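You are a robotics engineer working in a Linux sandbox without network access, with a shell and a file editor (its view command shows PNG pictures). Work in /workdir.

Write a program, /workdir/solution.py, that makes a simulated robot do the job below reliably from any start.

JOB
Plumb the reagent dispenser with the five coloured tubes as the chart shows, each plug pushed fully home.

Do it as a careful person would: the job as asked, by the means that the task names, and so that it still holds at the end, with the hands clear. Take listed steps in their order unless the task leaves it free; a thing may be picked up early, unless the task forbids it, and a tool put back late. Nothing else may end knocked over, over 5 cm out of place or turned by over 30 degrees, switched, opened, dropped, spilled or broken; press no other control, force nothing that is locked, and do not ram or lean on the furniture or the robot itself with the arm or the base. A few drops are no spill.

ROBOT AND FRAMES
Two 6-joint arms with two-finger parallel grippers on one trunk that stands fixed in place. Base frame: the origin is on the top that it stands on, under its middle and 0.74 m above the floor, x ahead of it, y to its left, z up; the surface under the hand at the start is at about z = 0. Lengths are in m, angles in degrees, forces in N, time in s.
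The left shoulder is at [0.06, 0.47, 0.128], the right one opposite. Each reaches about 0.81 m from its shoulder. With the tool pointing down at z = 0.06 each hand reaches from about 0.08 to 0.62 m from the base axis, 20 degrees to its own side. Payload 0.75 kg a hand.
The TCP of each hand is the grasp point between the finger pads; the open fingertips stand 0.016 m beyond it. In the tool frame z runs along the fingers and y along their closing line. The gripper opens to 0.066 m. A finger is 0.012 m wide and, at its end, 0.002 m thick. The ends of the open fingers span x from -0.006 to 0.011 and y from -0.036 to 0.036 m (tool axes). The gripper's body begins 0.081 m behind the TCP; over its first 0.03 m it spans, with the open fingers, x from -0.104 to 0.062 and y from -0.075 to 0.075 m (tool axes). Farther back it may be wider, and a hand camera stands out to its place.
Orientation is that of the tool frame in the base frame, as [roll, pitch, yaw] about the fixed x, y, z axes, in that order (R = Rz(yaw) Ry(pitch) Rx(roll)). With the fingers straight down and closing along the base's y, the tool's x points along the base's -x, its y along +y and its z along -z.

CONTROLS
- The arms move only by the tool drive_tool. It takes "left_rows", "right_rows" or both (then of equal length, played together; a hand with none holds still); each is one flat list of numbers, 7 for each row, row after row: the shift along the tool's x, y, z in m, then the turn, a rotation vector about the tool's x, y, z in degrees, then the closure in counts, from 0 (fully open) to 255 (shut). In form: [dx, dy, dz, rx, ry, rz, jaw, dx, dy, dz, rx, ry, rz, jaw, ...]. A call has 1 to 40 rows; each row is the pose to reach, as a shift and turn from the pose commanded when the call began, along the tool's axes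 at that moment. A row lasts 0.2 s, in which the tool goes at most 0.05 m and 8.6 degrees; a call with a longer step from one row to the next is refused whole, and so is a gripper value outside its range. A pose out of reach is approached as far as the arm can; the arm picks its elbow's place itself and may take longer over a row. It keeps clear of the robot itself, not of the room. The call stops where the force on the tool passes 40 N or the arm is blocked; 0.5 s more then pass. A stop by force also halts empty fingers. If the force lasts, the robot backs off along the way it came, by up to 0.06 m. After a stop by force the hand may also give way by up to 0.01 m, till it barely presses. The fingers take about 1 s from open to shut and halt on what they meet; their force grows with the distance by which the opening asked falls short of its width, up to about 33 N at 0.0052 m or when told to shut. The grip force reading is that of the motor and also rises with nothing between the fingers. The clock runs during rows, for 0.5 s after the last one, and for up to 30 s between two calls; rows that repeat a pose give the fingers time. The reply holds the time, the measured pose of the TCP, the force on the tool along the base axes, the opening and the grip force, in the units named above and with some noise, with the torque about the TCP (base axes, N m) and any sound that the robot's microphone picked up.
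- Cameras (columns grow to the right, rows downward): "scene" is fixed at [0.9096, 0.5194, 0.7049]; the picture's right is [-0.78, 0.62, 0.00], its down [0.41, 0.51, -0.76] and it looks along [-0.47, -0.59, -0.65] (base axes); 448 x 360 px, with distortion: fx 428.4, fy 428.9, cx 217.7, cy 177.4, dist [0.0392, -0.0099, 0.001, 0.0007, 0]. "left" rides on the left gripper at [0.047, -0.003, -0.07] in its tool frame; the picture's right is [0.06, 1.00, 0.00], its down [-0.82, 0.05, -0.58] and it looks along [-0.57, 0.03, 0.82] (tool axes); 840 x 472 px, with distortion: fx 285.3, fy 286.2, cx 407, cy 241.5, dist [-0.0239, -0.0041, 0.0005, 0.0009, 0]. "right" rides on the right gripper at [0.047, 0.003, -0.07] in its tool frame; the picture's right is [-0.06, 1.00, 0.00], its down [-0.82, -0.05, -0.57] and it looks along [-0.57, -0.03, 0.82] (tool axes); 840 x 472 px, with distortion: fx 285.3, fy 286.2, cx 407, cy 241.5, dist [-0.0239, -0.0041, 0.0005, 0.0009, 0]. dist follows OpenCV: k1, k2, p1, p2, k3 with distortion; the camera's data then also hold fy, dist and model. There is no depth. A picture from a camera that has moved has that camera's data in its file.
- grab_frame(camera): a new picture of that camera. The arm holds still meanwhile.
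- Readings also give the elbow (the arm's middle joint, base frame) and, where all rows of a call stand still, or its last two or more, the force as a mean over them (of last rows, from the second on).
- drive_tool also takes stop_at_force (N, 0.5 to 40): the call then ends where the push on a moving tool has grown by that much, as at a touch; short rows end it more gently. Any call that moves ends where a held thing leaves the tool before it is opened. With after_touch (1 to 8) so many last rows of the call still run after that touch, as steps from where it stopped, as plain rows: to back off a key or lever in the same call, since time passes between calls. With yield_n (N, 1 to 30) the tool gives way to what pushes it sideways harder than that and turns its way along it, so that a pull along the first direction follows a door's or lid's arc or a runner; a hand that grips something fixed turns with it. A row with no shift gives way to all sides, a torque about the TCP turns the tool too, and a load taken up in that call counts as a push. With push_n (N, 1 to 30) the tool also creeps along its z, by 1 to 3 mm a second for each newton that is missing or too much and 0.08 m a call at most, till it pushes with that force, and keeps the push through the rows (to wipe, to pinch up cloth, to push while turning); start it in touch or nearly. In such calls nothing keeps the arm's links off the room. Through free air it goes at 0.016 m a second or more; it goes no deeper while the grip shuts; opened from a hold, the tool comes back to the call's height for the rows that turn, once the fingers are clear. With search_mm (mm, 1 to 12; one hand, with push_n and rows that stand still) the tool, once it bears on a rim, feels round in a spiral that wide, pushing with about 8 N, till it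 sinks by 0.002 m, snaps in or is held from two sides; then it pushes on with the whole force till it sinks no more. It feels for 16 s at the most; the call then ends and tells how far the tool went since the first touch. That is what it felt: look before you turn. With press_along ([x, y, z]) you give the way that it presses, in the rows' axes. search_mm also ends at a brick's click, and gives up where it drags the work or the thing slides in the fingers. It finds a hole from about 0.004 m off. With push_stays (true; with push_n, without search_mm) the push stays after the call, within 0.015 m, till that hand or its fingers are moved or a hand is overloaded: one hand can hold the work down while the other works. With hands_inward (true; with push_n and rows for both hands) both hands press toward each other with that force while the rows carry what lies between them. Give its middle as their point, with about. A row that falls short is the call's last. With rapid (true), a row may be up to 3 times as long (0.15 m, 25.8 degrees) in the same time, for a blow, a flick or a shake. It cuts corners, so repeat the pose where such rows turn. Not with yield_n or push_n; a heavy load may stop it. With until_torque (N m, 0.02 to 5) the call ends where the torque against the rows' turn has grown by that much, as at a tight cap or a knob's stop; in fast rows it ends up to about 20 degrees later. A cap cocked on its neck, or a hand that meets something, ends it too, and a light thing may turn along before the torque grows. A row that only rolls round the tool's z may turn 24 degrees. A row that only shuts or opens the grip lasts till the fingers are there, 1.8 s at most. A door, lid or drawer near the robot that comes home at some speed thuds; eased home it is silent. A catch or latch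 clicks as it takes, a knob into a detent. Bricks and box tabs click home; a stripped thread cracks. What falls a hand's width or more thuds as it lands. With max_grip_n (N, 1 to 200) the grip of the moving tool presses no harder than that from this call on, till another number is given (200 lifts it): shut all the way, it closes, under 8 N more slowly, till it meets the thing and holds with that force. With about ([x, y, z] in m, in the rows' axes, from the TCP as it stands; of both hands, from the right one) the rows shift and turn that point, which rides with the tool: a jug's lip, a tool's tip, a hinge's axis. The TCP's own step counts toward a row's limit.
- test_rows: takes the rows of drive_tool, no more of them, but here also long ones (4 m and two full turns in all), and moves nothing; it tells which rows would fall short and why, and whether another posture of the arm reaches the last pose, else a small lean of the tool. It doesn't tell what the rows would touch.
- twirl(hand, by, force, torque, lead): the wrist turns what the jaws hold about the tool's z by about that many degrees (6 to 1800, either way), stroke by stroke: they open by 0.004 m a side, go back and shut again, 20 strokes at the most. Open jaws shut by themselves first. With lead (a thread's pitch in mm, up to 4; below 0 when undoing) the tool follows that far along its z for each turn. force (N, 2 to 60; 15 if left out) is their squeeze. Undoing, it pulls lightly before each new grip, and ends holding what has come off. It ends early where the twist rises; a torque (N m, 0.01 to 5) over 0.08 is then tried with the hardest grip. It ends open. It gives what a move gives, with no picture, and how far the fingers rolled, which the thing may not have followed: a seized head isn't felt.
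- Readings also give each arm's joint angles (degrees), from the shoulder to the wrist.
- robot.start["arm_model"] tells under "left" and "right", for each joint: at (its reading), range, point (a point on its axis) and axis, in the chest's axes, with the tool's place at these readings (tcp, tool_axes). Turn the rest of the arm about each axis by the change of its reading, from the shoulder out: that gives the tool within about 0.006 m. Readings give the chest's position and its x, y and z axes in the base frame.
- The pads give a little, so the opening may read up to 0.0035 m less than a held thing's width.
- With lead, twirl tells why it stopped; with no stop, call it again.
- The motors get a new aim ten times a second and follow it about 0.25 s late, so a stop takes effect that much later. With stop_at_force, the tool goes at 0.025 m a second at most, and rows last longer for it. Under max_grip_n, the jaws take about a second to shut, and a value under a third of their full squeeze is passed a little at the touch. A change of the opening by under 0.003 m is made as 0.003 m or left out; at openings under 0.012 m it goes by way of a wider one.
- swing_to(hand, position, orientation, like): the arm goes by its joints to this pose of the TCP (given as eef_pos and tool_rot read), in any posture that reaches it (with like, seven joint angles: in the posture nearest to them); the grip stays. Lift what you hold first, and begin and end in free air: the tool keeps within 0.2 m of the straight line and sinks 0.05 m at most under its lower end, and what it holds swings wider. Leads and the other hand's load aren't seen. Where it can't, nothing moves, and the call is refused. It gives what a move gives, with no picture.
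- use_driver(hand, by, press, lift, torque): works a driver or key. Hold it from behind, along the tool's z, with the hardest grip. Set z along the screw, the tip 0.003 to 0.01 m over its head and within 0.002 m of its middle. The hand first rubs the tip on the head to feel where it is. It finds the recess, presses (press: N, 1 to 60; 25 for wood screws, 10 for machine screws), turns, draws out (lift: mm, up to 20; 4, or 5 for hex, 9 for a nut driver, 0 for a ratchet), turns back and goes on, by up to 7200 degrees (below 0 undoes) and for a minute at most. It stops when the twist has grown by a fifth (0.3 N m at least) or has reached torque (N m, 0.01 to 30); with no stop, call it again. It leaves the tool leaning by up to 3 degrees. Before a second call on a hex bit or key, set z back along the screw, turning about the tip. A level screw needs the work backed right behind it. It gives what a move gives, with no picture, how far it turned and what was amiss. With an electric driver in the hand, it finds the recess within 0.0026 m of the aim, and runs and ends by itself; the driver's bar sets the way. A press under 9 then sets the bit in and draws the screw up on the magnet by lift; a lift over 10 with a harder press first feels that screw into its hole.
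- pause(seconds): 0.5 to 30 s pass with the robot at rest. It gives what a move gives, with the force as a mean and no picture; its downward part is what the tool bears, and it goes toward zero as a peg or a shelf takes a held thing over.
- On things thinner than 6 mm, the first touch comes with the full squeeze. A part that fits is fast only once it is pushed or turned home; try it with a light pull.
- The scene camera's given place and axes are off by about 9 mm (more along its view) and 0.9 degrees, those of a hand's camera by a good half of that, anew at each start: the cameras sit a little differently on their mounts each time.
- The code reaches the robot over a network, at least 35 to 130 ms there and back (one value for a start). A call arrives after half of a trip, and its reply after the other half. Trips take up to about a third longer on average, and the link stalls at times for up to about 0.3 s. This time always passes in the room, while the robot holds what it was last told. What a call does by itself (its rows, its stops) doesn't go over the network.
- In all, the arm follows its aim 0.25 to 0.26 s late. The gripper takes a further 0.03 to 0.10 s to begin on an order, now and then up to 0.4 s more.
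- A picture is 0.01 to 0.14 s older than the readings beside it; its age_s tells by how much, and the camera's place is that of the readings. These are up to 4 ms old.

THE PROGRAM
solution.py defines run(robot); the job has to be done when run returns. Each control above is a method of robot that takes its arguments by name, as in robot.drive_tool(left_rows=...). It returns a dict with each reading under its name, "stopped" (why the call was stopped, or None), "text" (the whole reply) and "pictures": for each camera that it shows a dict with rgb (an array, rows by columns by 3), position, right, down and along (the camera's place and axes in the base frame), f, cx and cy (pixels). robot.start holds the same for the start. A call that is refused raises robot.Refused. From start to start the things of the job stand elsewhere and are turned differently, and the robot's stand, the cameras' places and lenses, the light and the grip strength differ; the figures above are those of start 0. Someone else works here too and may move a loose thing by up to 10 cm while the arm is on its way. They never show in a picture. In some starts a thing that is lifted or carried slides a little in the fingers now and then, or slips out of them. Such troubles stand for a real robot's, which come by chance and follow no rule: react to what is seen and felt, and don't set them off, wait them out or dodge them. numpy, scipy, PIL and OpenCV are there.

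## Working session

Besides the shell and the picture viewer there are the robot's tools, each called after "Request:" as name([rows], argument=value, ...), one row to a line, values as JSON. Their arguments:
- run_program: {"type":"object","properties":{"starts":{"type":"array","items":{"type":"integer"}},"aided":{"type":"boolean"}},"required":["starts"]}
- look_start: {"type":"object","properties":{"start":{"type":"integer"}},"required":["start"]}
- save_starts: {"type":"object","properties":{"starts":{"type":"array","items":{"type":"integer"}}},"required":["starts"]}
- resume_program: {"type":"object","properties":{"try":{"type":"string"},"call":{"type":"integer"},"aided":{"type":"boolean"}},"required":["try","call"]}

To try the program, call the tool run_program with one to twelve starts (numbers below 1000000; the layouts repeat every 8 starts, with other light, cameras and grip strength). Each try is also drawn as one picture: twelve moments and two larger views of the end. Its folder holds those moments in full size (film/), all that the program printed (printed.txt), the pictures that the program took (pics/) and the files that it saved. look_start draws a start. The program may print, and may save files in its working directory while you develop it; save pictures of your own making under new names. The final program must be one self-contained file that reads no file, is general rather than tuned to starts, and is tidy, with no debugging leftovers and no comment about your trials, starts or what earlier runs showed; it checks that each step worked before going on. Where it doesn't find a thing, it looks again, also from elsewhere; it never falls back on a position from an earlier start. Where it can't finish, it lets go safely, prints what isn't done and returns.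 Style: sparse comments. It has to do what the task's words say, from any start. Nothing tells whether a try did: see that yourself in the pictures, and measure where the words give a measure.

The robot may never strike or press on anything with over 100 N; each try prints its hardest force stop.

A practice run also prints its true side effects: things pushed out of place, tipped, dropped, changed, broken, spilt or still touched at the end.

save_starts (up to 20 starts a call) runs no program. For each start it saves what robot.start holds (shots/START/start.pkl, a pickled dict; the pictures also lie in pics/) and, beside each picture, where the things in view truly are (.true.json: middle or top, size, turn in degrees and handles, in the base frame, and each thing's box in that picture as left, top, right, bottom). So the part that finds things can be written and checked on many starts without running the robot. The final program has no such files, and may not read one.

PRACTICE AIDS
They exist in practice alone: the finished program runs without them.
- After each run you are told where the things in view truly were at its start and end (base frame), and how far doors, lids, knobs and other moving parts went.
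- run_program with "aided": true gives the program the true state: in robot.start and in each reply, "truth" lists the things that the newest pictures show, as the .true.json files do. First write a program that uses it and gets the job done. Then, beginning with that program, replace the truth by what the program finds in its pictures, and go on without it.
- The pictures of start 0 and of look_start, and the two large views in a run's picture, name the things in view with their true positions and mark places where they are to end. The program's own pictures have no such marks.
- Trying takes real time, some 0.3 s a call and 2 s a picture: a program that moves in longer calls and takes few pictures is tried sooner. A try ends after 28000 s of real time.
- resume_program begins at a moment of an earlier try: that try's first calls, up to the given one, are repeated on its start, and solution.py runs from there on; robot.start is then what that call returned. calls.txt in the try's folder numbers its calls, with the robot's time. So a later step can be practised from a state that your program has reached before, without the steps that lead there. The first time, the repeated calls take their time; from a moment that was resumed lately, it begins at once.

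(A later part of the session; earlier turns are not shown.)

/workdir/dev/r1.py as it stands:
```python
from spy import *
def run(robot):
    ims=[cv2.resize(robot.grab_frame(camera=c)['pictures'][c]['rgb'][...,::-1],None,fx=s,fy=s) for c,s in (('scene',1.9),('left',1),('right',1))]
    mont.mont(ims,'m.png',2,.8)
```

View /workdir/tmp/m.png

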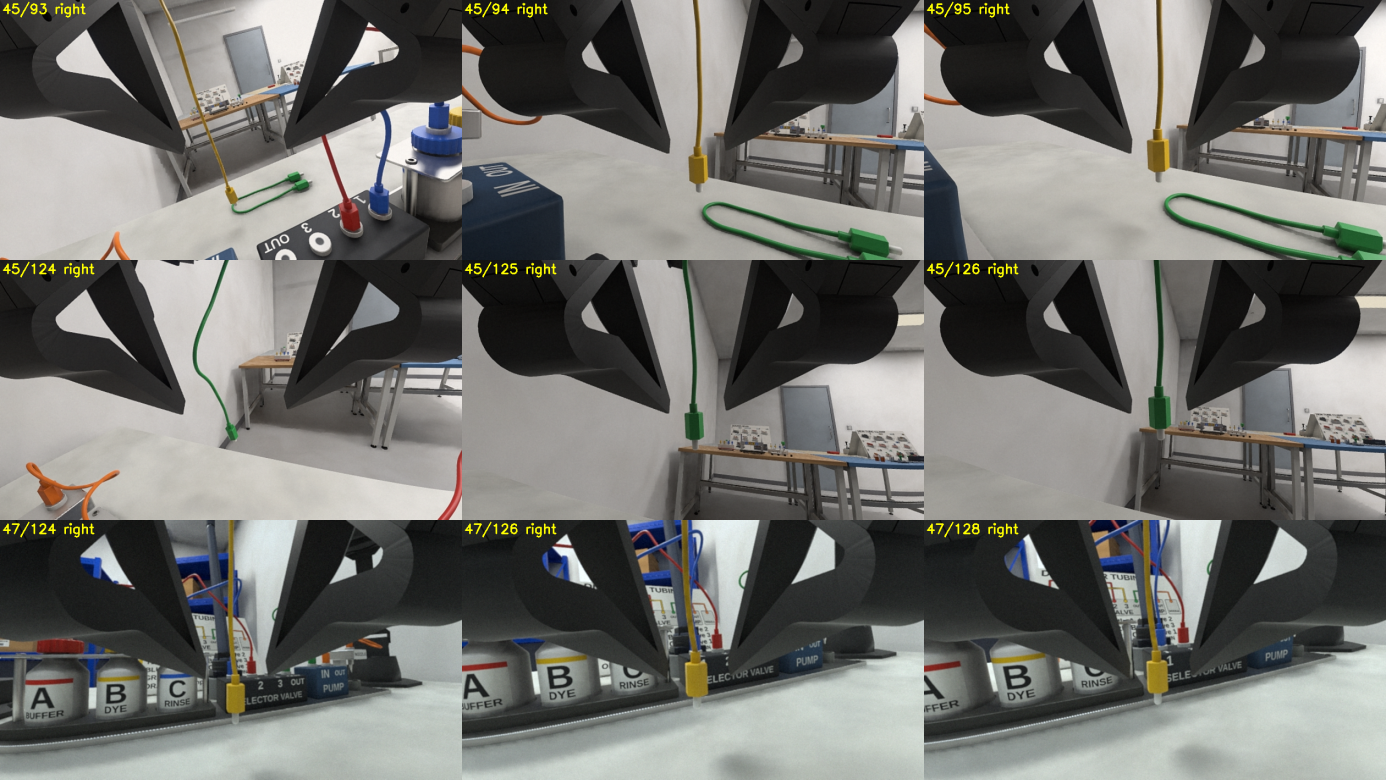

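```bash
cd /workdir; ls; wc -l src/*.py; cat build.py; cat stub.sh; cat solution.py
```

```text
build.py
dev
pics
runs
shots
solution.py
src
start0
stub.sh
tmp
   316 src/p1_geom.py
    44 src/p2_model.py
   405 src/p3_vision.py
   268 src/p4_plugs.py
   213 src/p5_arm.py
   172 src/p6_room.py
   228 src/p7_survey.py
   212 src/p8_plan.py
   588 src/p9_job.py
  2446 total
import glob
s=''.join(open(f).read() for f in sorted(glob.glob('/workdir/src/p*.py')))
open('/workdir/solution.py','w').write(s)
printf "import sys\nsys.path.insert(0,'/workdir/dev')\nfrom ${1:-full} import run\n" > /workdir/solution.py
import sys
sys.path.insert(0,'/workdir/dev')
from r1 import run
```

```bash
cd /workdir; cat src/p1_geom.py src/p2_model.py
```

```text
"""Plumbs the reagent dispenser: five tubes, ten plugs, each pushed home and checked by eye."""
import collections
import contextlib
import copy
import functools
import itertools

import cv2
import numpy as np
from scipy import ndimage
from scipy.optimize import least_squares
from scipy.spatial.distance import cdist
from scipy.spatial.transform import Rotation

UP = np.array([0.0, 0.0, 1.0])
SIDES = ("left", "right")


# ---------------------------------------------------------------- geometry

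def unit(v):
    v = np.asarray(v, float)
    return v / np.maximum(np.linalg.norm(v, axis=-1, keepdims=True), 1e-12)


def norm(v):
    return np.linalg.norm(v, axis=-1)


def turn(vector):
    return Rotation.from_rotvec(vector).as_matrix()


def turn_vector(matrix):
    return Rotation.from_matrix(matrix).as_rotvec()


def about(axis, degrees):
    a = np.radians(degrees)
    i, j = (axis + 1) % 3, (axis + 2) % 3
    m = np.zeros(np.shape(a) + (3, 3))
    m[..., axis, axis] = 1
    m[..., i, i] = m[..., j, j] = np.cos(a)
    m[..., j, i] = np.sin(a)
    m[..., i, j] = -np.sin(a)
    return m


def rx(degrees):
    return about(0, degrees)


def ry(degrees):
    return about(1, degrees)


def rz(degrees):
    return about(2, degrees)


def apply(matrix, v):
    return np.einsum("...ij,...j->...i", matrix, v)


def heading(v):
    return np.degrees(np.arctan2(v[..., 1], v[..., 0]))


def level(degrees):
    return rz(degrees)[..., 0]


def wrap(degrees):
    return (degrees + 180) % 360 - 180


def angle(a, b):
    return np.degrees(np.arccos(np.clip(np.sum(unit(a) * unit(b), -1), -1, 1)))


def orthonormal(matrix):
    u, _, v = np.linalg.svd(matrix)
    return u @ v


def grid(**ranges):
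    mesh = np.meshgrid(*ranges.values(), indexing="ij")
    return {name: m.ravel().astype(float) for name, m in zip(ranges, mesh)}


def dense(corners, step):
    """The corners with even steps of at most this size between them."""
    return np.concatenate([corners[:1]] + [np.linspace(a, b, int(np.abs(b - a).max() / step) + 2)[1:] for a, b in zip(corners, corners[1:])])


class Pose:
    """A rigid frame, or an array of them."""

    def __init__(self, p=(0, 0, 0), R=np.eye(3)):
        self.p, self.R = np.asarray(p, float), np.asarray(R, float)

    def __matmul__(self, other):
        return Pose(self.p + apply(self.R, other.p), self.R @ other.R)

    def __getitem__(self, index):
        return Pose(self.p[index], self.R[index])

    def inverse(self):
        back = np.swapaxes(self.R, -1, -2)
        return Pose(-apply(back, self.p), back)

    def out(self, points):
        return self.p + np.asarray(points, float) @ self.R.T

    def into(self, points):
        return (np.asarray(points, float) - self.p) @ self.R

    def shifted(self, v):
        return Pose(self.p + v, self.R)

    def back(self, metres):
        return Pose(self.p - metres * self.R[..., 2], self.R)

    def nudged(self, step):
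        return Pose(self.p + step[:3], turn(step[3:6]) @ self.R)

    def step_to(self, other):
        return np.r_[other.p - self.p, turn_vector(other.R @ self.R.T)]

    def line_to(self, other, shift=0.01, degrees=3.0):
        step = self.step_to(other)
        count = int(np.ceil(max(norm(step[:3]) / shift, np.degrees(norm(step[3:])) / degrees, 1)))
        part = np.arange(1, count + 1)[:, None] / count
        return Pose(self.p + part * step[:3], turn(part * step[3:]) @ self.R)


class Box:
    def __init__(self, x, y, z, frame=Pose()):
        self.lo, self.hi = np.array([x, y, z], float).T
        self.frame = frame

    def placed(self, frame):
        return Box(*zip(self.lo, self.hi), frame @ self.frame)

    def distance(self, points):
        d = np.abs(self.frame.into(points) - (self.lo + self.hi) / 2) - (self.hi - self.lo) / 2
        return norm(np.maximum(d, 0)) + np.minimum(d.max(-1), 0)

    def hides(self, eye, points):
        o = self.frame.into(eye)
        d = self.frame.into(points) - o
        d = np.where(np.abs(d) < 1e-9, 1e-9, d)
        a, b = (self.lo + 5e-4 - o) / d, (self.hi - 5e-4 - o) / d
        near, far = np.minimum(a, b).max(-1), np.maximum(a, b).min(-1)
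        return (near < far) & (near < 1) & (far > 0)


class Post:
    """A cylinder along the z axis of its frame."""

    def __init__(self, xy, radius, z, frame=Pose()):
        self.xy, self.radius, self.z, self.frame = np.array(xy, float), radius, np.array(z, float), frame

    def placed(self, frame):
        return Post(self.xy, self.radius, self.z, frame @ self.frame)

    def distance(self, points):
        p = self.frame.into(points)
        side = norm(p[..., :2] - self.xy) - self.radius
        end = np.maximum(self.z[0] - p[..., 2], p[..., 2] - self.z[1])
        return np.hypot(np.maximum(side, 0), np.maximum(end, 0)) + np.minimum(np.maximum(side, end), 0)

    def hides(self, eye, points):
        o = self.frame.into(eye)
        d = self.frame.into(points) - o
        off = o[:2] - self.xy
        a = np.maximum(np.sum(d[..., :2] ** 2, -1), 1e-12)
        b = d[..., :2] @ off
        disc = b * b - a * (off @ off - (self.radius - 3e-4) ** 2)
        root = np.sqrt(np.maximum(disc, 0))
        dz = np.where(np.abs(d[..., 2]) < 1e-9, 1e-9, d[..., 2])
        t0, t1 = (self.z[0] + 3e-4 - o[2]) / dz, (self.z[1] - 3e-4 - o[2]) / dz
        near = np.maximum((-b - root) / a, np.minimum(t0, t1))
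        far = np.minimum((-b + root) / a, np.maximum(t0, t1))
        return (disc > 0) & (near < far) & (near < 1) & (far > 0)


class Cord:
    """A thin line, given as points along it."""

    def __init__(self, points):
        self.points = points

    def distance(self, points):
        return cdist(np.reshape(points, (-1, 3)), self.points).min(1).reshape(np.shape(points)[:-1])


class Group:
    """Solids inside a box; far from the box, only the box is measured."""

    def __init__(self, box, solids):
        self.box, self.solids = box, solids

    def distance(self, points):
        d = np.array(self.box.distance(points))
        near = d < 0.085
        d[near] = distance_to(self.solids, points[near])
        return d


def distance_to(solids, points):
    d = np.full(np.shape(points)[:-1], 1.0)
    for solid in solids:
        d = np.minimum(d, solid.distance(points))
    return d


def hidden_by(solids, eye, points):
    hidden = np.zeros(np.shape(points)[:-1], bool)
    for solid in solids:
        hidden |= solid.hides(eye, points)
    return hidden


# ---------------------------------------------------------------- arm geometry

UPPER_ARM = np.array([0.0596, 0.0, 0.3])
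FOREARM = 0.3
HAND = 0.2
REAL_JOINTS = [0, 1, 3, 4, 5, 6]
STIFFNESS = np.array([75.0, 170.0, 220.0, 42.0, 52.0, 9.0])
FULL_GAP = 0.066


class Chain:
    """Kinematics of one arm, for arrays of postures; only the wrist-bent-down branch is used."""

    def __init__(self, start, side):
        model = start["arm_model"][side]
        self.sign = np.sign(model["axis"][0][2])
        self.shoulder = Pose(np.array(model["point"][1]) + start["chest position"])
        self.offsets = np.zeros(6)
        self.low, self.high = np.array(model["range"])[REAL_JOINTS].T + [[4.0], [-4.0]]
        self.low[2], self.low[4] = 20.0, 10.0

    def changed(self, shoulder, offsets):
        other = copy.copy(self)
        other.shoulder, other.offsets = shoulder, offsets
        return other

    def links(self, q):
        q = q + self.offsets
        upper = self.shoulder.R @ rz(self.sign * q[..., 0]) @ ry(q[..., 1])
        fore = upper @ ry(q[..., 2])
        R = fore @ rz(self.sign * q[..., 3]) @ ry(q[..., 4]) @ rz(self.sign * q[..., 5])
        elbow = self.shoulder.p + upper @ UPPER_ARM
        wrist = elbow + FOREARM * fore[..., 2]
        return upper, elbow, wrist, Pose(wrist + HAND * R[..., 2], R)

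    def tool(self, q):
        return self.links(q)[-1]

    def solve(self, pose):
        """Joint angles for the pose(s); NaN where out of reach."""
        pose = self.shoulder.inverse() @ pose
        w = pose.p - HAND * pose.R[..., 2]
        upper = norm(UPPER_ARM)
        crank = np.degrees(np.arctan2(UPPER_ARM[0], UPPER_ARM[2]))
        cosine = (np.sum(w * w, -1) - upper ** 2 - FOREARM ** 2) / (2 * upper * FOREARM)
        bend = np.arccos(np.where(np.abs(cosine) < 1, cosine, np.nan))
        lean = np.arctan2(norm(w[..., :2]), w[..., 2]) - np.arctan2(FOREARM * np.sin(bend), upper + FOREARM * np.cos(bend))
        lean, bend = np.degrees(lean) - crank, np.degrees(bend) + crank
        m = np.swapaxes(rz(heading(w)) @ ry(lean + bend), -1, -2) @ pose.R
        return np.stack([self.sign * heading(w), lean, bend,
                         self.sign * np.degrees(np.arctan2(m[..., 1, 2], m[..., 0, 2])),
                         np.degrees(np.arccos(np.clip(m[..., 2, 2], -1, 1))),
                         self.sign * np.degrees(np.arctan2(m[..., 2, 1], -m[..., 2, 0]))], -1) - self.offsets

    def slack(self, q):
        """Degrees to the nearest joint limit."""
        return np.nan_to_num(np.minimum(q - self.low, self.high - q).min(-1), nan=-180.0)

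    def spheres(self, q, gap):
        """Centres and radii of spheres that cover the arm, without the fingertips."""
        upper, elbow, wrist, tool = self.links(q)
        hand, radii = hand_spheres(gap)
        hand = tool.p[..., None, :] + hand @ np.swapaxes(tool.R, -1, -2)
        fore = wrist[..., None, :] + np.linspace(0, 1, 9)[:, None] * (elbow - wrist)[..., None, :]
        rod = self.shoulder.p + np.linspace(0.12, 0.3, 6)[:, None] * upper[..., None, :, 2]
        return np.concatenate([hand, fore, rod], -2), np.r_[radii, [0.04] * 7, 0.05, 0.055, [0.03] * 5, 0.045]

    def slop(self, q):
        """Where the joints come to rest beyond their aim: the sag, and the half width of the friction's dead band."""
        tool = self.tool(q)
        lever = norm((tool.p - 0.1 * tool.R[..., 2] - self.shoulder.p)[..., None, :2])
        sag = np.array([0, 0, 0.53, 0, 0.1, 0]) + lever * [0, 2.15, 0, 0, 0, 0]
        return sag, np.array([0.27, 0, 0.42, 0.17, 0.12, 0.28]) + lever * [0, 1.35, 0, 0, 0, 0]

    def give(self, q, point, force):
        """How far the aims must lead the soft joints for this point of the tool to exert the force."""
        moved = (self.tool(q + 0.01 * np.eye(6)) @ Pose(point)).p - self.tool(q).out(point)
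        return np.degrees(moved @ force / np.radians(0.01) / STIFFNESS)


def hand_spheres(gap):
    parts = []
    for s in (-1, 1):
        for x, y, z, r in ((0.006, 0.008, -0.012, 0.008), (0.009, 0.012, -0.027, 0.011),
                           (0.014, 0.016, -0.043, 0.012), (0.012, 0.016, -0.06, 0.013)):
            parts += [(t * x, s * (gap / 2 + y), z, r) for t in (-1, 1)]
        parts += [(t * 0.016, s * y, -0.084, 0.013) for t in (-1, 1) for y in (0.012, 0.039, 0.066)]
        parts += [(x, s * 0.015, z, 0.015) for x, z in ((-0.092, -0.107), (-0.07, -0.118))]
    parts += [(0.048, 0, -0.081, 0.014), (-0.045, 0, -0.125, 0.015)]
    parts += [(0, 0, z, 0.036) for z in (-0.115, -0.145, -0.172)]
    parts = np.array(parts)
    return parts[:, :3], parts[:, 3]


# ---------------------------------------------------------------- the things, in their own frames

# Dispenser frame: on the table under the row of ports, x to its front, y from the bottles to the nozzle.
PORTS = {"bottle A": (-0.293, 0.119), "bottle B": (-0.225, 0.119), "bottle C": (-0.157, 0.119),
         "valve 1": (-0.072, 0.060), "valve 2": (-0.036, 0.060), "valve 3": (0.0, 0.060), "valve OUT": (0.036, 0.060),
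         "pump IN": (0.102, 0.072), "pump OUT": (0.142, 0.072), "nozzle": (0.222, 0.106)}
COLLAR_RADIUS, COLLAR_HEIGHT, BORE_RADIUS = 0.0095, 0.0055, 0.0033
CAP_RADIUS, CAP_Z = 0.0204, (0.098, 0.1125)
PLATE = Box((-0.045, 0.045), (-0.36, 0.284), (0, 0.005))
VALVE = Box((-0.0305, 0.0305), (-0.0925, 0.056), (0.005, 0.053))
PUMP = Box((-0.0303, 0.0303), (0.08, 0.1643), (0.005, 0.0652))
RACK = Box((-0.03, 0.03), (-0.338, -0.112), (0.005, 0.097))
NOZZLE_HEAD = Box((-0.037, 0.021), (0.202, 0.242), (0.085, 0.1))
NOZZLE_STAND = Box((-0.037, 0.018), (0.206, 0.238), (0.005, 0.085))
CAPS = [Post((0, y), CAP_RADIUS, CAP_Z) for name, (y, _) in PORTS.items() if name.startswith("bottle")]
COLLARS = [Post((0, y), COLLAR_RADIUS, (z - COLLAR_HEIGHT, z)) for y, z in PORTS.values()]
DISPENSER = [PLATE, VALVE, PUMP, RACK, NOZZLE_HEAD, NOZZLE_STAND] + CAPS + COLLARS
BENCH = Box((-0.15, 0.4), (-0.6, 0.6), (-0.1, 0.3))
MAST = Post((0, 0), 0.05, (0, 1.0))

# Chart frame: on the table under the middle of the board's front edge; the print is placed across and up the board.
COLOURS = ("red", "yellow", "blue", "green", "orange")
CHART_FACE = Pose(R=ry(-30))
CHART = [Box((-0.012, 0), (-0.21, 0.21), (0, 0.305), CHART_FACE), Box((-0.195, -0.12), (-0.21, 0.21), (0, 0.2))]
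KEY_ACROSS, KEY_UP = -0.176, (0.121, 0.0975, 0.074, 0.0505, 0.027)
DOTS_ACROSS, DOTS_UP = np.array([-0.1765, -0.1345, -0.0925, -0.046, -0.0125, 0.021, 0.0545, 0.097, 0.131, 0.1795]), 0.191

# Plug frame: in the middle of the hexagonal body, z toward the nose, y through two corners of the hexagon.
BODY_HALF, BODY_RADIUS, BODY_FLAT = 0.011, 0.0081, 0.007
NOSE = Post((0, 0), 0.0026, (BODY_HALF, 0.021))
SLEEVE = Post((0, 0), 0.0033, (-0.019, -BODY_HALF))
TUBE_RADIUS, TAIL = 0.002, -0.035 * UP


def stem(port):
    """A seated plug with the start of its tube."""
    y, z = PORTS[port]
    return [Post((0, y), BODY_RADIUS, (0, z + 2 * BODY_HALF)), Post((0, y), SLEEVE.radius, (0, z + 0.04))]


def mouth(port):
    return np.array([0, *PORTS[port]])
```

```bash
cd /workdir; cat src/p5_arm.py src/p6_room.py
```

```text
# ---------------------------------------------------------------- the arms

class Trouble(Exception):
    """A step that did not work."""


class Link:
    """Calls the robot; keeps its newest readings and what it has heard."""

    def __init__(self, robot):
        self.robot, self.readings, self.heard = robot, dict(robot.start), ""

    def call(self, name, **arguments):
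        try:
            reply = getattr(self.robot, name)(**arguments)
        except self.robot.Refused as refusal:
            raise Trouble(f"{name} was refused: {refusal}") from refusal
        self.readings.update(reply)
        self.heard += "".join(line for line in reply["text"].splitlines() if line.startswith("heard"))
        return reply

    def picture(self, camera):
        return View(self.call("grab_frame", camera=camera)["pictures"][camera])


def whitener(info, floor):
    return np.linalg.cholesky(np.linalg.inv(np.linalg.inv(info + np.eye(6)) + np.linalg.inv(floor))).T


class Arm:
    """One arm with its camera. Poses are true ones in the dispenser's frame; postures are joint readings."""

    def __init__(self, link, side):
        self.link, self.side = link, side
        self.nominal = self.chain = Chain(link.robot.start, side)
        first = View(link.robot.start["pictures"][side])
        self.given_mount = self.mount = self.nominal.tool(self.q).inverse() @ first.pose
        self.finger_views, self.finger_fit, self.wide_view = [first.at(self.mount)], None, None
        self.first_shoulder, self.sightings, self.errors = self.nominal.shoulder, [], np.zeros(17)
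        self.aim, self.bias, self.load, self.jaw, self.held, self.leans = None, np.zeros(6), 0, 0, None, []

    def reading(self, name):
        return self.link.readings[f"{self.side}_{name}"]

    @property
    def q(self):
        return self.nominal.solve(Pose(self.reading("eef_pos"), Rotation.from_euler("xyz", self.reading("tool_rot"), degrees=True).as_matrix()))

    @property
    def gap(self):
        return float(self.reading("width"))

    @property
    def tool(self):
        return self.chain.tool(self.q)

    @property
    def grasp(self):
        """The tool's pose in the frame of the held plug, whose x is taken toward the hand."""
        return plug_frame(self.held.frame.p, self.held.axis, -UP).inverse()

    def tail(self, q):
        """Where the tube is, a little behind the held plug."""
        return (self.chain.tool(q) @ self.held.frame @ Pose(TAIL)).p

    def stand_in(self, frame):
        self.first_shoulder = frame.inverse() @ self.nominal.shoulder
        self.sightings, self.errors = [], np.zeros(17)
        self.chain = self.nominal.changed(self.first_shoulder, np.zeros(6))

    def look(self):
        view = self.link.picture(self.side)
        if len(self.finger_views) < 4 and self.jaw == 0:
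            self.finger_views.append(view.at(self.given_mount))
            self.finger_fit = sight_fingers(self.finger_views, self.gap)
            self.mount = self.finger_fit.frame
        view.pose = self.tool @ self.mount
        mask_fingers(view, self.mount, self.gap, 2)
        if self.jaw == 0:
            self.wide_view = view
        return view

    def outlook(self, q):
        """A view that tells what the camera would have in its picture in this posture."""
        return self.wide_view.at(self.chain.tool(q) @ self.mount)

    def sight(self, view, plugged=()):
        """Puts the view where the dispenser shows it to be and learns from that; tells whether it could."""
        metres, degrees = ((0.015, 4.0), (0.008, 2.5), (0.005, 1.5), (0.002, 0.5))[min(len(self.sightings), 3)]
        fit = sight_dispenser(view, metres, degrees, plugged)
        if fit.found < 120 or fit.share < 0.5:
            return False
        view.pose = fit.frame
        self.sightings.append((self.q, fit.frame, whitener(fit.info, spread(0.001, 0.15))))
        self.calibrate()
        return True

    def calibrate(self):
        """Fits the shoulder's place, the joints' offsets and the camera's mount to all sightings."""
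        postures, poses, weights = zip(*self.sightings)
        seen = Pose([pose.p for pose in poses], [pose.R for pose in poses])
        sigma = np.r_[0.02, 0.02, 0.002, np.radians([0.15, 0.15, 3]), 1, 1, 2.5, 2.5, 2.5]
        fingers = whitener(25 * self.finger_fit.info + spread(0.01, 0.4), spread(0.0003, 0.1))

        def model(x):
            return self.nominal.changed(self.first_shoulder.nudged(x[:6]), np.r_[0, x[6:11]]), self.finger_fit.frame.nudged(x[11:])

        def misfit(x):
            chain, mount = model(x)
            eye = chain.tool(np.array(postures)) @ mount
            steps = np.c_[seen.p - eye.p, turn_vector(seen.R @ np.swapaxes(eye.R, 1, 2))]
            return np.r_[apply(np.array(weights), steps).ravel(), x[:11] / sigma, fingers @ x[11:]]

        self.errors = least_squares(misfit, self.errors, x_scale=np.r_[sigma, [0.002] * 6], loss="soft_l1", f_scale=2, max_nfev=12).x
        self.chain, self.mount = model(self.errors)

    def anchor(self):
        """Rows count from the commanded pose; where that is unknown, the present one is commanded."""
        if self.aim is None:
            self.aim, self.load = self.q - self.chain.slop(self.q)[0], 0
            pose = self.nominal.tool(self.aim)
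            with contextlib.suppress(Trouble):
                self.link.call("swing_to", hand=self.side, position=pose.p.tolist(), like=np.insert(self.aim, 2, 0).tolist(),
                               orientation=Rotation.from_matrix(pose.R).as_euler("xyz", degrees=True).tolist())

    def rows(self, aims):
        steps = self.nominal.tool(self.aim).inverse() @ self.nominal.tool(aims)
        return np.c_[steps.p, np.degrees(turn_vector(steps.R)), np.full(len(aims), self.jaw)].ravel().tolist()

    def aims_for(self, path):
        """Aims that make the soft joints follow the postures."""
        sag, band = self.chain.slop(path)
        moves = np.diff(np.vstack([self.q, path]), axis=0)
        lead, leads = (self.aim - self.load - self.q + sag[0] + self.bias).clip(-band[0], band[0]), []
        for move, limit in zip(moves, band):
            lead = (lead + 6 * move).clip(-limit, limit)
            leads.append(lead)
        return path - sag - self.bias + np.array(leads)

    def straight(self, pose):
        path = self.chain.solve(self.tool.line_to(pose))
        if self.chain.slack(path).min() < min(self.chain.slack(self.q), 0) - 3:
            raise Trouble("a pose is out of reach")
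        return path

    def slide(self, pose, pace=0.02):
        follow([self], self.straight(pose)[:, None], pace)

    def settle(self, pose, tolerance=0.0007, tries=3):
        """Goes straight to the pose and corrects what the joints fall short of."""
        for _ in range(tries):
            self.slide(pose, 0.01)
            if norm(self.tool.p - pose.p) < tolerance:
                break

    def press(self, pose, force):
        """Heads for the pose while the held plug is pushed down with this extra force."""
        self.anchor()
        corners = np.array([self.q, self.chain.solve(pose)])
        if np.isnan(corners).any():
            raise Trouble("a pose is out of reach")
        path = paced([self], corners[:, None], 0.001, 1.0)[:, 0]
        path = np.vstack([path, path[-1:].repeat(max(3 - len(path), 1), 0)])
        load = self.chain.give(self.q, self.held.frame.p, -force * UP)
        loads = self.load + (load - self.load) * np.minimum(np.arange(1, len(path) + 1) / 3, 1)[:, None]
        aims, self.load = self.aims_for(path) + loads, load
        drive([self], aims[:, None])

    def grip(self, gap):
        self.anchor()
        jaw = int(np.clip(255 * (1 - gap / FULL_GAP), 0, 255))
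        if jaw != self.jaw or abs(self.gap - gap) > 0.02:
            self.jaw, self.held = jaw, None
            drive([self], self.aim[None, None])

    def limit_grip(self, force):
        self.anchor()
        drive([self], np.tile(self.aim, (3, 1, 1)), max_grip_n=force)


def drive(arms, aims, **options):
    """Plays the aims (rows x arms x joints). After a stop the commanded poses are unknown."""
    for part in np.array_split(aims, (len(aims) + 39) // 40):
        reply = arms[0].link.call("drive_tool", **{f"{arm.side}_rows": arm.rows(part[:, k]) for k, arm in enumerate(arms)}, **options)
        for k, arm in enumerate(arms):
            arm.aim = None if reply["stopped"] else part[-1, k]
        if reply["stopped"]:
            raise Trouble(f"the arm was stopped: {reply['stopped']}")


def paced(arms, path, pace, degrees=6.5):
    """The path (rows x arms x joints) in rows of at most `pace` metres, without its first one."""
    fine, cost = dense(path, 1.0), 1e-9
    for k, arm in enumerate(arms):
        tools = arm.chain.tool(fine[:, k])
        turns = np.degrees(norm(turn_vector(tools.R[1:] @ np.swapaxes(tools.R[:-1], 1, 2))))
        cost = np.maximum(cost, np.maximum(norm(np.diff(tools.p, axis=0)) / pace, turns / degrees))
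    cost = np.r_[0, np.cumsum(cost)]
    marks = np.linspace(0, cost[-1], int(cost[-1]) + 2)[1:]
    return np.apply_along_axis(lambda joint: np.interp(marks, cost, joint), 0, fine)


def follow(arms, path, pace=0.035):
    """Takes the arms through the postures (rows x arms x joints) together."""
    for arm in arms:
        arm.anchor()
    path = paced(arms, np.concatenate([[[arm.q for arm in arms]], path]), pace)
    aims = np.stack([np.vstack([arm.aim, arm.aims_for(path[:, k])]) for k, arm in enumerate(arms)], 1)
    drive(arms, np.concatenate([paced(arms, aims[k:k + 2], 0.048, 8.3) for k in range(len(path))]))
    for k, arm in enumerate(arms):
        arm.bias, arm.load = (arm.bias + 0.3 * (arm.q - path[-1, k])).clip(-0.4, 0.4), 0


# ---------------------------------------------------------------- keeping clear

TABLE = Box((-2, 2), (-2, 2), (-1, 0))
HULL = Box((-0.045, 0.045), (-0.36, 0.284), (0, 0.16))
BEHIND = [Box((-0.06, 0), (-0.25, 0.36), (0, 0.305), CHART_FACE.shifted([-0.07, 0, 0]))]
CELL, CELL_COUNTS, FIRST_CELL = 0.006, (71, 141, 61), np.array([-0.21, -0.45, 0])
CELLS = FIRST_CELL + CELL * np.indices(CELL_COUNTS).reshape(3, -1).T
DETOURS = ((0, 0), (0, 0.05), (0.06, 0.03), (0, 0.1), (0.06, 0.1), (0, 0.16), (0, 0.22))


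def in_sight(view, points, screens, reach=0.45):
    seen = view.shows(view.project(points), 4) & (norm(points - view.pose.p) < reach)
    seen[seen] = ~hidden_by(screens, view.pose.p, points[seen])
    return seen


class Thicket:
    """The cells in which the fitted tubes may be: all that they can reach, less those that pictures show to be empty."""

    def __init__(self):
        self.cells, self.field = {}, None

    def span(self, colour, ends, length):
        cells = CELLS[norm(CELLS - ends[0]) + norm(CELLS - ends[1]) < length]
        self.cells[colour], self.field = cells[distance_to(DISPENSER, cells) > 0.003], None

    def drop(self, colour):
        if self.cells.pop(colour, None) is not None:
            self.field = None

    def carve(self, view, screens):
        for colour, cells in self.cells.items():
            gaps = cv2.distanceTransform((view.layer(colour) < 0.35).astype(np.uint8), cv2.DIST_L2, 5)
            bare = sample(gaps, view.project(cells)) > 2.5 + 0.7 * CELL * view.focal[0] / np.maximum(view.depth(cells), 0.02)
            self.cells[colour], self.field = cells[~(bare & in_sight(view, cells, screens))], None

    def distance(self, points):
        if self.field is None:
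            empty = np.ones(CELL_COUNTS, bool)
            for cells in self.cells.values():
                empty[tuple(np.round((cells - FIRST_CELL) / CELL).astype(int).T)] = False
            self.field = np.float32(empty if empty.all() else CELL * ndimage.distance_transform_edt(empty))
        index = (np.nan_to_num(points).reshape(-1, 3) - FIRST_CELL) / CELL
        return ndimage.map_coordinates(self.field, index.T, order=1, cval=1.0).reshape(np.shape(points)[:-1])


class Room:
    """What the arms have to keep clear of, in the dispenser's frame."""

    def __init__(self, arms):
        self.arms, self.chart, self.plugged, self.hanging = arms, BEHIND, {}, []
        self.thicket, self.random = Thicket(), np.random.default_rng(0)

    def other(self, arm):
        return self.arms[arm is self.arms[0]]

    @property
    def base(self):
        """The robot's base frame."""
        arm = max(self.arms, key=lambda a: len(a.sightings))
        return arm.chain.shoulder @ arm.nominal.shoulder.inverse()

    def solids(self, plugged=None):
        stems = [part for port in (self.plugged if plugged is None else plugged) for part in stem(port)]
        return [Group(HULL, DISPENSER + stems), TABLE, MAST.placed(self.base)] + self.chart + self.hanging

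    def screens(self):
        return DISPENSER + [part for port in self.plugged for part in stem(port)] + self.chart + [MAST.placed(self.base)]

    def on_bench(self, place):
        return (BENCH.distance(place) < 0) & (distance_to(DISPENSER[1:6], place) > 0.003) & (distance_to(CAPS + self.chart, place) > (0.006 if place[2] < 0.012 else 0.012))

    def spheres(self, arm, q, gap=None, tips=True):
        gap = arm.gap if gap is None else gap
        centres, radii = arm.chain.spheres(q, gap)
        if not tips:
            return centres, radii
        ends = [[0.0025, s * (gap / 2 + 0.003), 0.011] for s in (-1, 1)]
        if arm.held:
            ends += list(arm.held.frame.out([0.016 * UP, 0 * UP]))
        tool = arm.chain.tool(q)
        ends = tool.p[..., None, :] + np.array(ends) @ np.swapaxes(tool.R, -1, -2)
        return np.concatenate([centres, ends], -2), np.r_[radii, [0.007] * ends.shape[-2]]

    def free(self, arm, q, solids=None, **hand):
        """The least distance from the arm in these postures to the solids."""
        centres, radii = self.spheres(arm, q, **hand)
        return (distance_to(self.solids() if solids is None else solids, centres) - radii).min(-1)

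    def brush(self, arm, q, margin=0.008, **hand):
        """How deep each of the arm's spheres reaches into the fitted tubes; these give way, but may catch on it."""
        centres, radii = self.spheres(arm, q, **hand)
        return np.maximum(radii + margin - self.thicket.distance(centres), 0)

    def apart(self, arm, q, theirs=None, **hand):
        """The least distance between the arm in these postures and the other one, less a margin."""
        other = self.other(arm)
        (a, ra), (b, rb) = self.spheres(arm, q, **hand), self.spheres(other, other.q if theirs is None else theirs)
        squares = np.sum(a * a, -1)[..., None] + np.sum(b * b, -1)[..., None, :] - 2 * a @ np.swapaxes(b, -1, -2)
        return (np.sqrt(np.maximum(squares, 0)) - ra[:, None] - rb).min((-1, -2)) - 0.01

    def clearance(self, arm, q, **hand):
        return np.minimum(self.free(arm, q, **hand), self.apart(arm, q, **hand))

    def route(self, goals, margin=0.02, leeway=None, effort=400, most_drag=0.0012):
        """A clear path (rows x arms x joints) to the goals (arm: posture), or None; `leeway` must stay positive on it too."""
        arms = list(goals)
        ends = np.array([[arm.q for arm in arms], list(goals.values())])
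        solids = self.solids()

        def distances(path):
            between = self.apart(arms[0], path[:, 0], path[:, 1] if len(arms) > 1 else None)
            return np.stack([self.free(arm, path[:, k], solids) for k, arm in enumerate(arms)] + [between], 1)

        def beside(end, back, up):
            return np.array([arm.chain.solve(arm.chain.tool(q).back(back).shifted(up * UP)) for arm, q in zip(arms, ends[end])])

        def faults(corners):
            """How far the path falls short of being clear, and how far it drags the arms through the tubes."""
            if np.isnan(corners).any():
                return np.inf, np.inf
            path = dense(corners, 3.0)
            places = [arm.chain.tool(path[:, k]).p for k, arm in enumerate(arms)]
            gone = np.stack([norm(p[:, None] - p[[0, -1]]) for p in places], -1)
            gone = np.concatenate([gone, gone.max(-1, keepdims=True)], -1)
            spare = [distances(path) - np.minimum(margin, (at_ends - 0.003 + 0.2 * gone).min(1))]
            spare += [0.002 * (arm.chain.slack(path[:, k]) - min(arm.chain.slack(ends[:, k]).min(), 0) + 1) for k, arm in enumerate(arms)]
            spare += [leeway(dict(zip(arms, np.swapaxes(path, 0, 1))))] if leeway else []
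            depths = np.hstack([self.brush(arm, path[:, k], 0.012) for k, arm in enumerate(arms)])
            steps = np.hstack([norm(np.gradient(self.spheres(arm, path[:, k])[0], axis=0)) for k, arm in enumerate(arms)])
            drag, inside = np.sum(depths * steps), np.maximum(depths - 0.012, 0)
            spare += [10 * (most_drag + 0.05 * inside[[0, -1]].sum() - np.sum(inside * steps))]
            return sum(np.maximum(-part, 0).sum() for part in spare), drag and drag + 1e-6 * np.abs(np.diff(path, axis=0)).sum()

        at_ends, best, corners = distances(ends), (np.inf, np.inf), None
        for a, b in sorted(itertools.product(DETOURS, repeat=2), key=np.sum):
            trial = np.array([ends[0], beside(0, a[0], a[1] / 3), *np.linspace(beside(0, *a), beside(1, *b), 6), beside(1, b[0], b[1] / 3), ends[1]])
            trial = trial[np.r_[True, ~(np.abs(np.diff(trial, axis=0)).max((1, 2)) < 1e-6)]] if np.ptp(ends, axis=0).max() > 0.01 else trial
            if (found := faults(trial)) < best:
                best, corners = found, trial
            if best == (0, 0):
                break
        for step in range(effort * (corners is not None)):
            if best == (0, 0) or (best[0] == 0 and step > 150):
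                break
            bump = np.exp(-((np.arange(len(corners)) - self.random.uniform(1, len(corners) - 2)) / self.random.uniform(0.6, 3)) ** 2)
            bump[[0, -1]] = 0
            push = self.random.normal(size=ends[0].shape) * [1, 1, 1, 2, 2, 2] * self.random.uniform(1, 12)
            trial = corners + bump[:, None, None] * push * (self.random.random(push.shape) < 0.4)
            if (found := faults(trial)) < best:
                best, corners = found, trial
        return corners if best[0] == 0 else None

    def go(self, goals, pace=0.035, **options):
        path = self.route(goals, **options)
        if path is None:
            raise Trouble("no clear way for the arm")
        follow(list(goals), path, pace)

    def viewpoints(self, arm, target, distances, steepness=(55, 90), headings=(0, 360), count=1500, near=None, rolls=180):
        """Clear postures whose camera sees the target ahead of the fingers, the nearest to `near` or the present one first."""
        draw = self.random.uniform
        sight = (rz(draw(*headings, count)) @ ry(draw(*steepness, count)))[..., 0]
        x = unit(np.cross(np.cross(sight, level(heading(-sight) + draw(-rolls, rolls, count))), sight))
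        R = np.stack([x, np.cross(sight, x), sight], -1) @ ry(12)
        eyes = target - sight * draw(*distances, count)[:, None]
        q = arm.chain.solve(Pose(eyes - apply(R, arm.mount.p), R))
        q = q[(arm.chain.slack(q) > 5) & ~hidden_by(DISPENSER, target + 0.004 * UP, eyes)][:600]
        q = q[(self.clearance(arm, q) > 0.03) & ~self.brush(arm, q, 0.015).any(-1)] if len(q) else q
        return q[np.argsort(norm((q - (arm.q if near is None else near)) * [2, 2, 2, 1, 1, 0.7]))]
```

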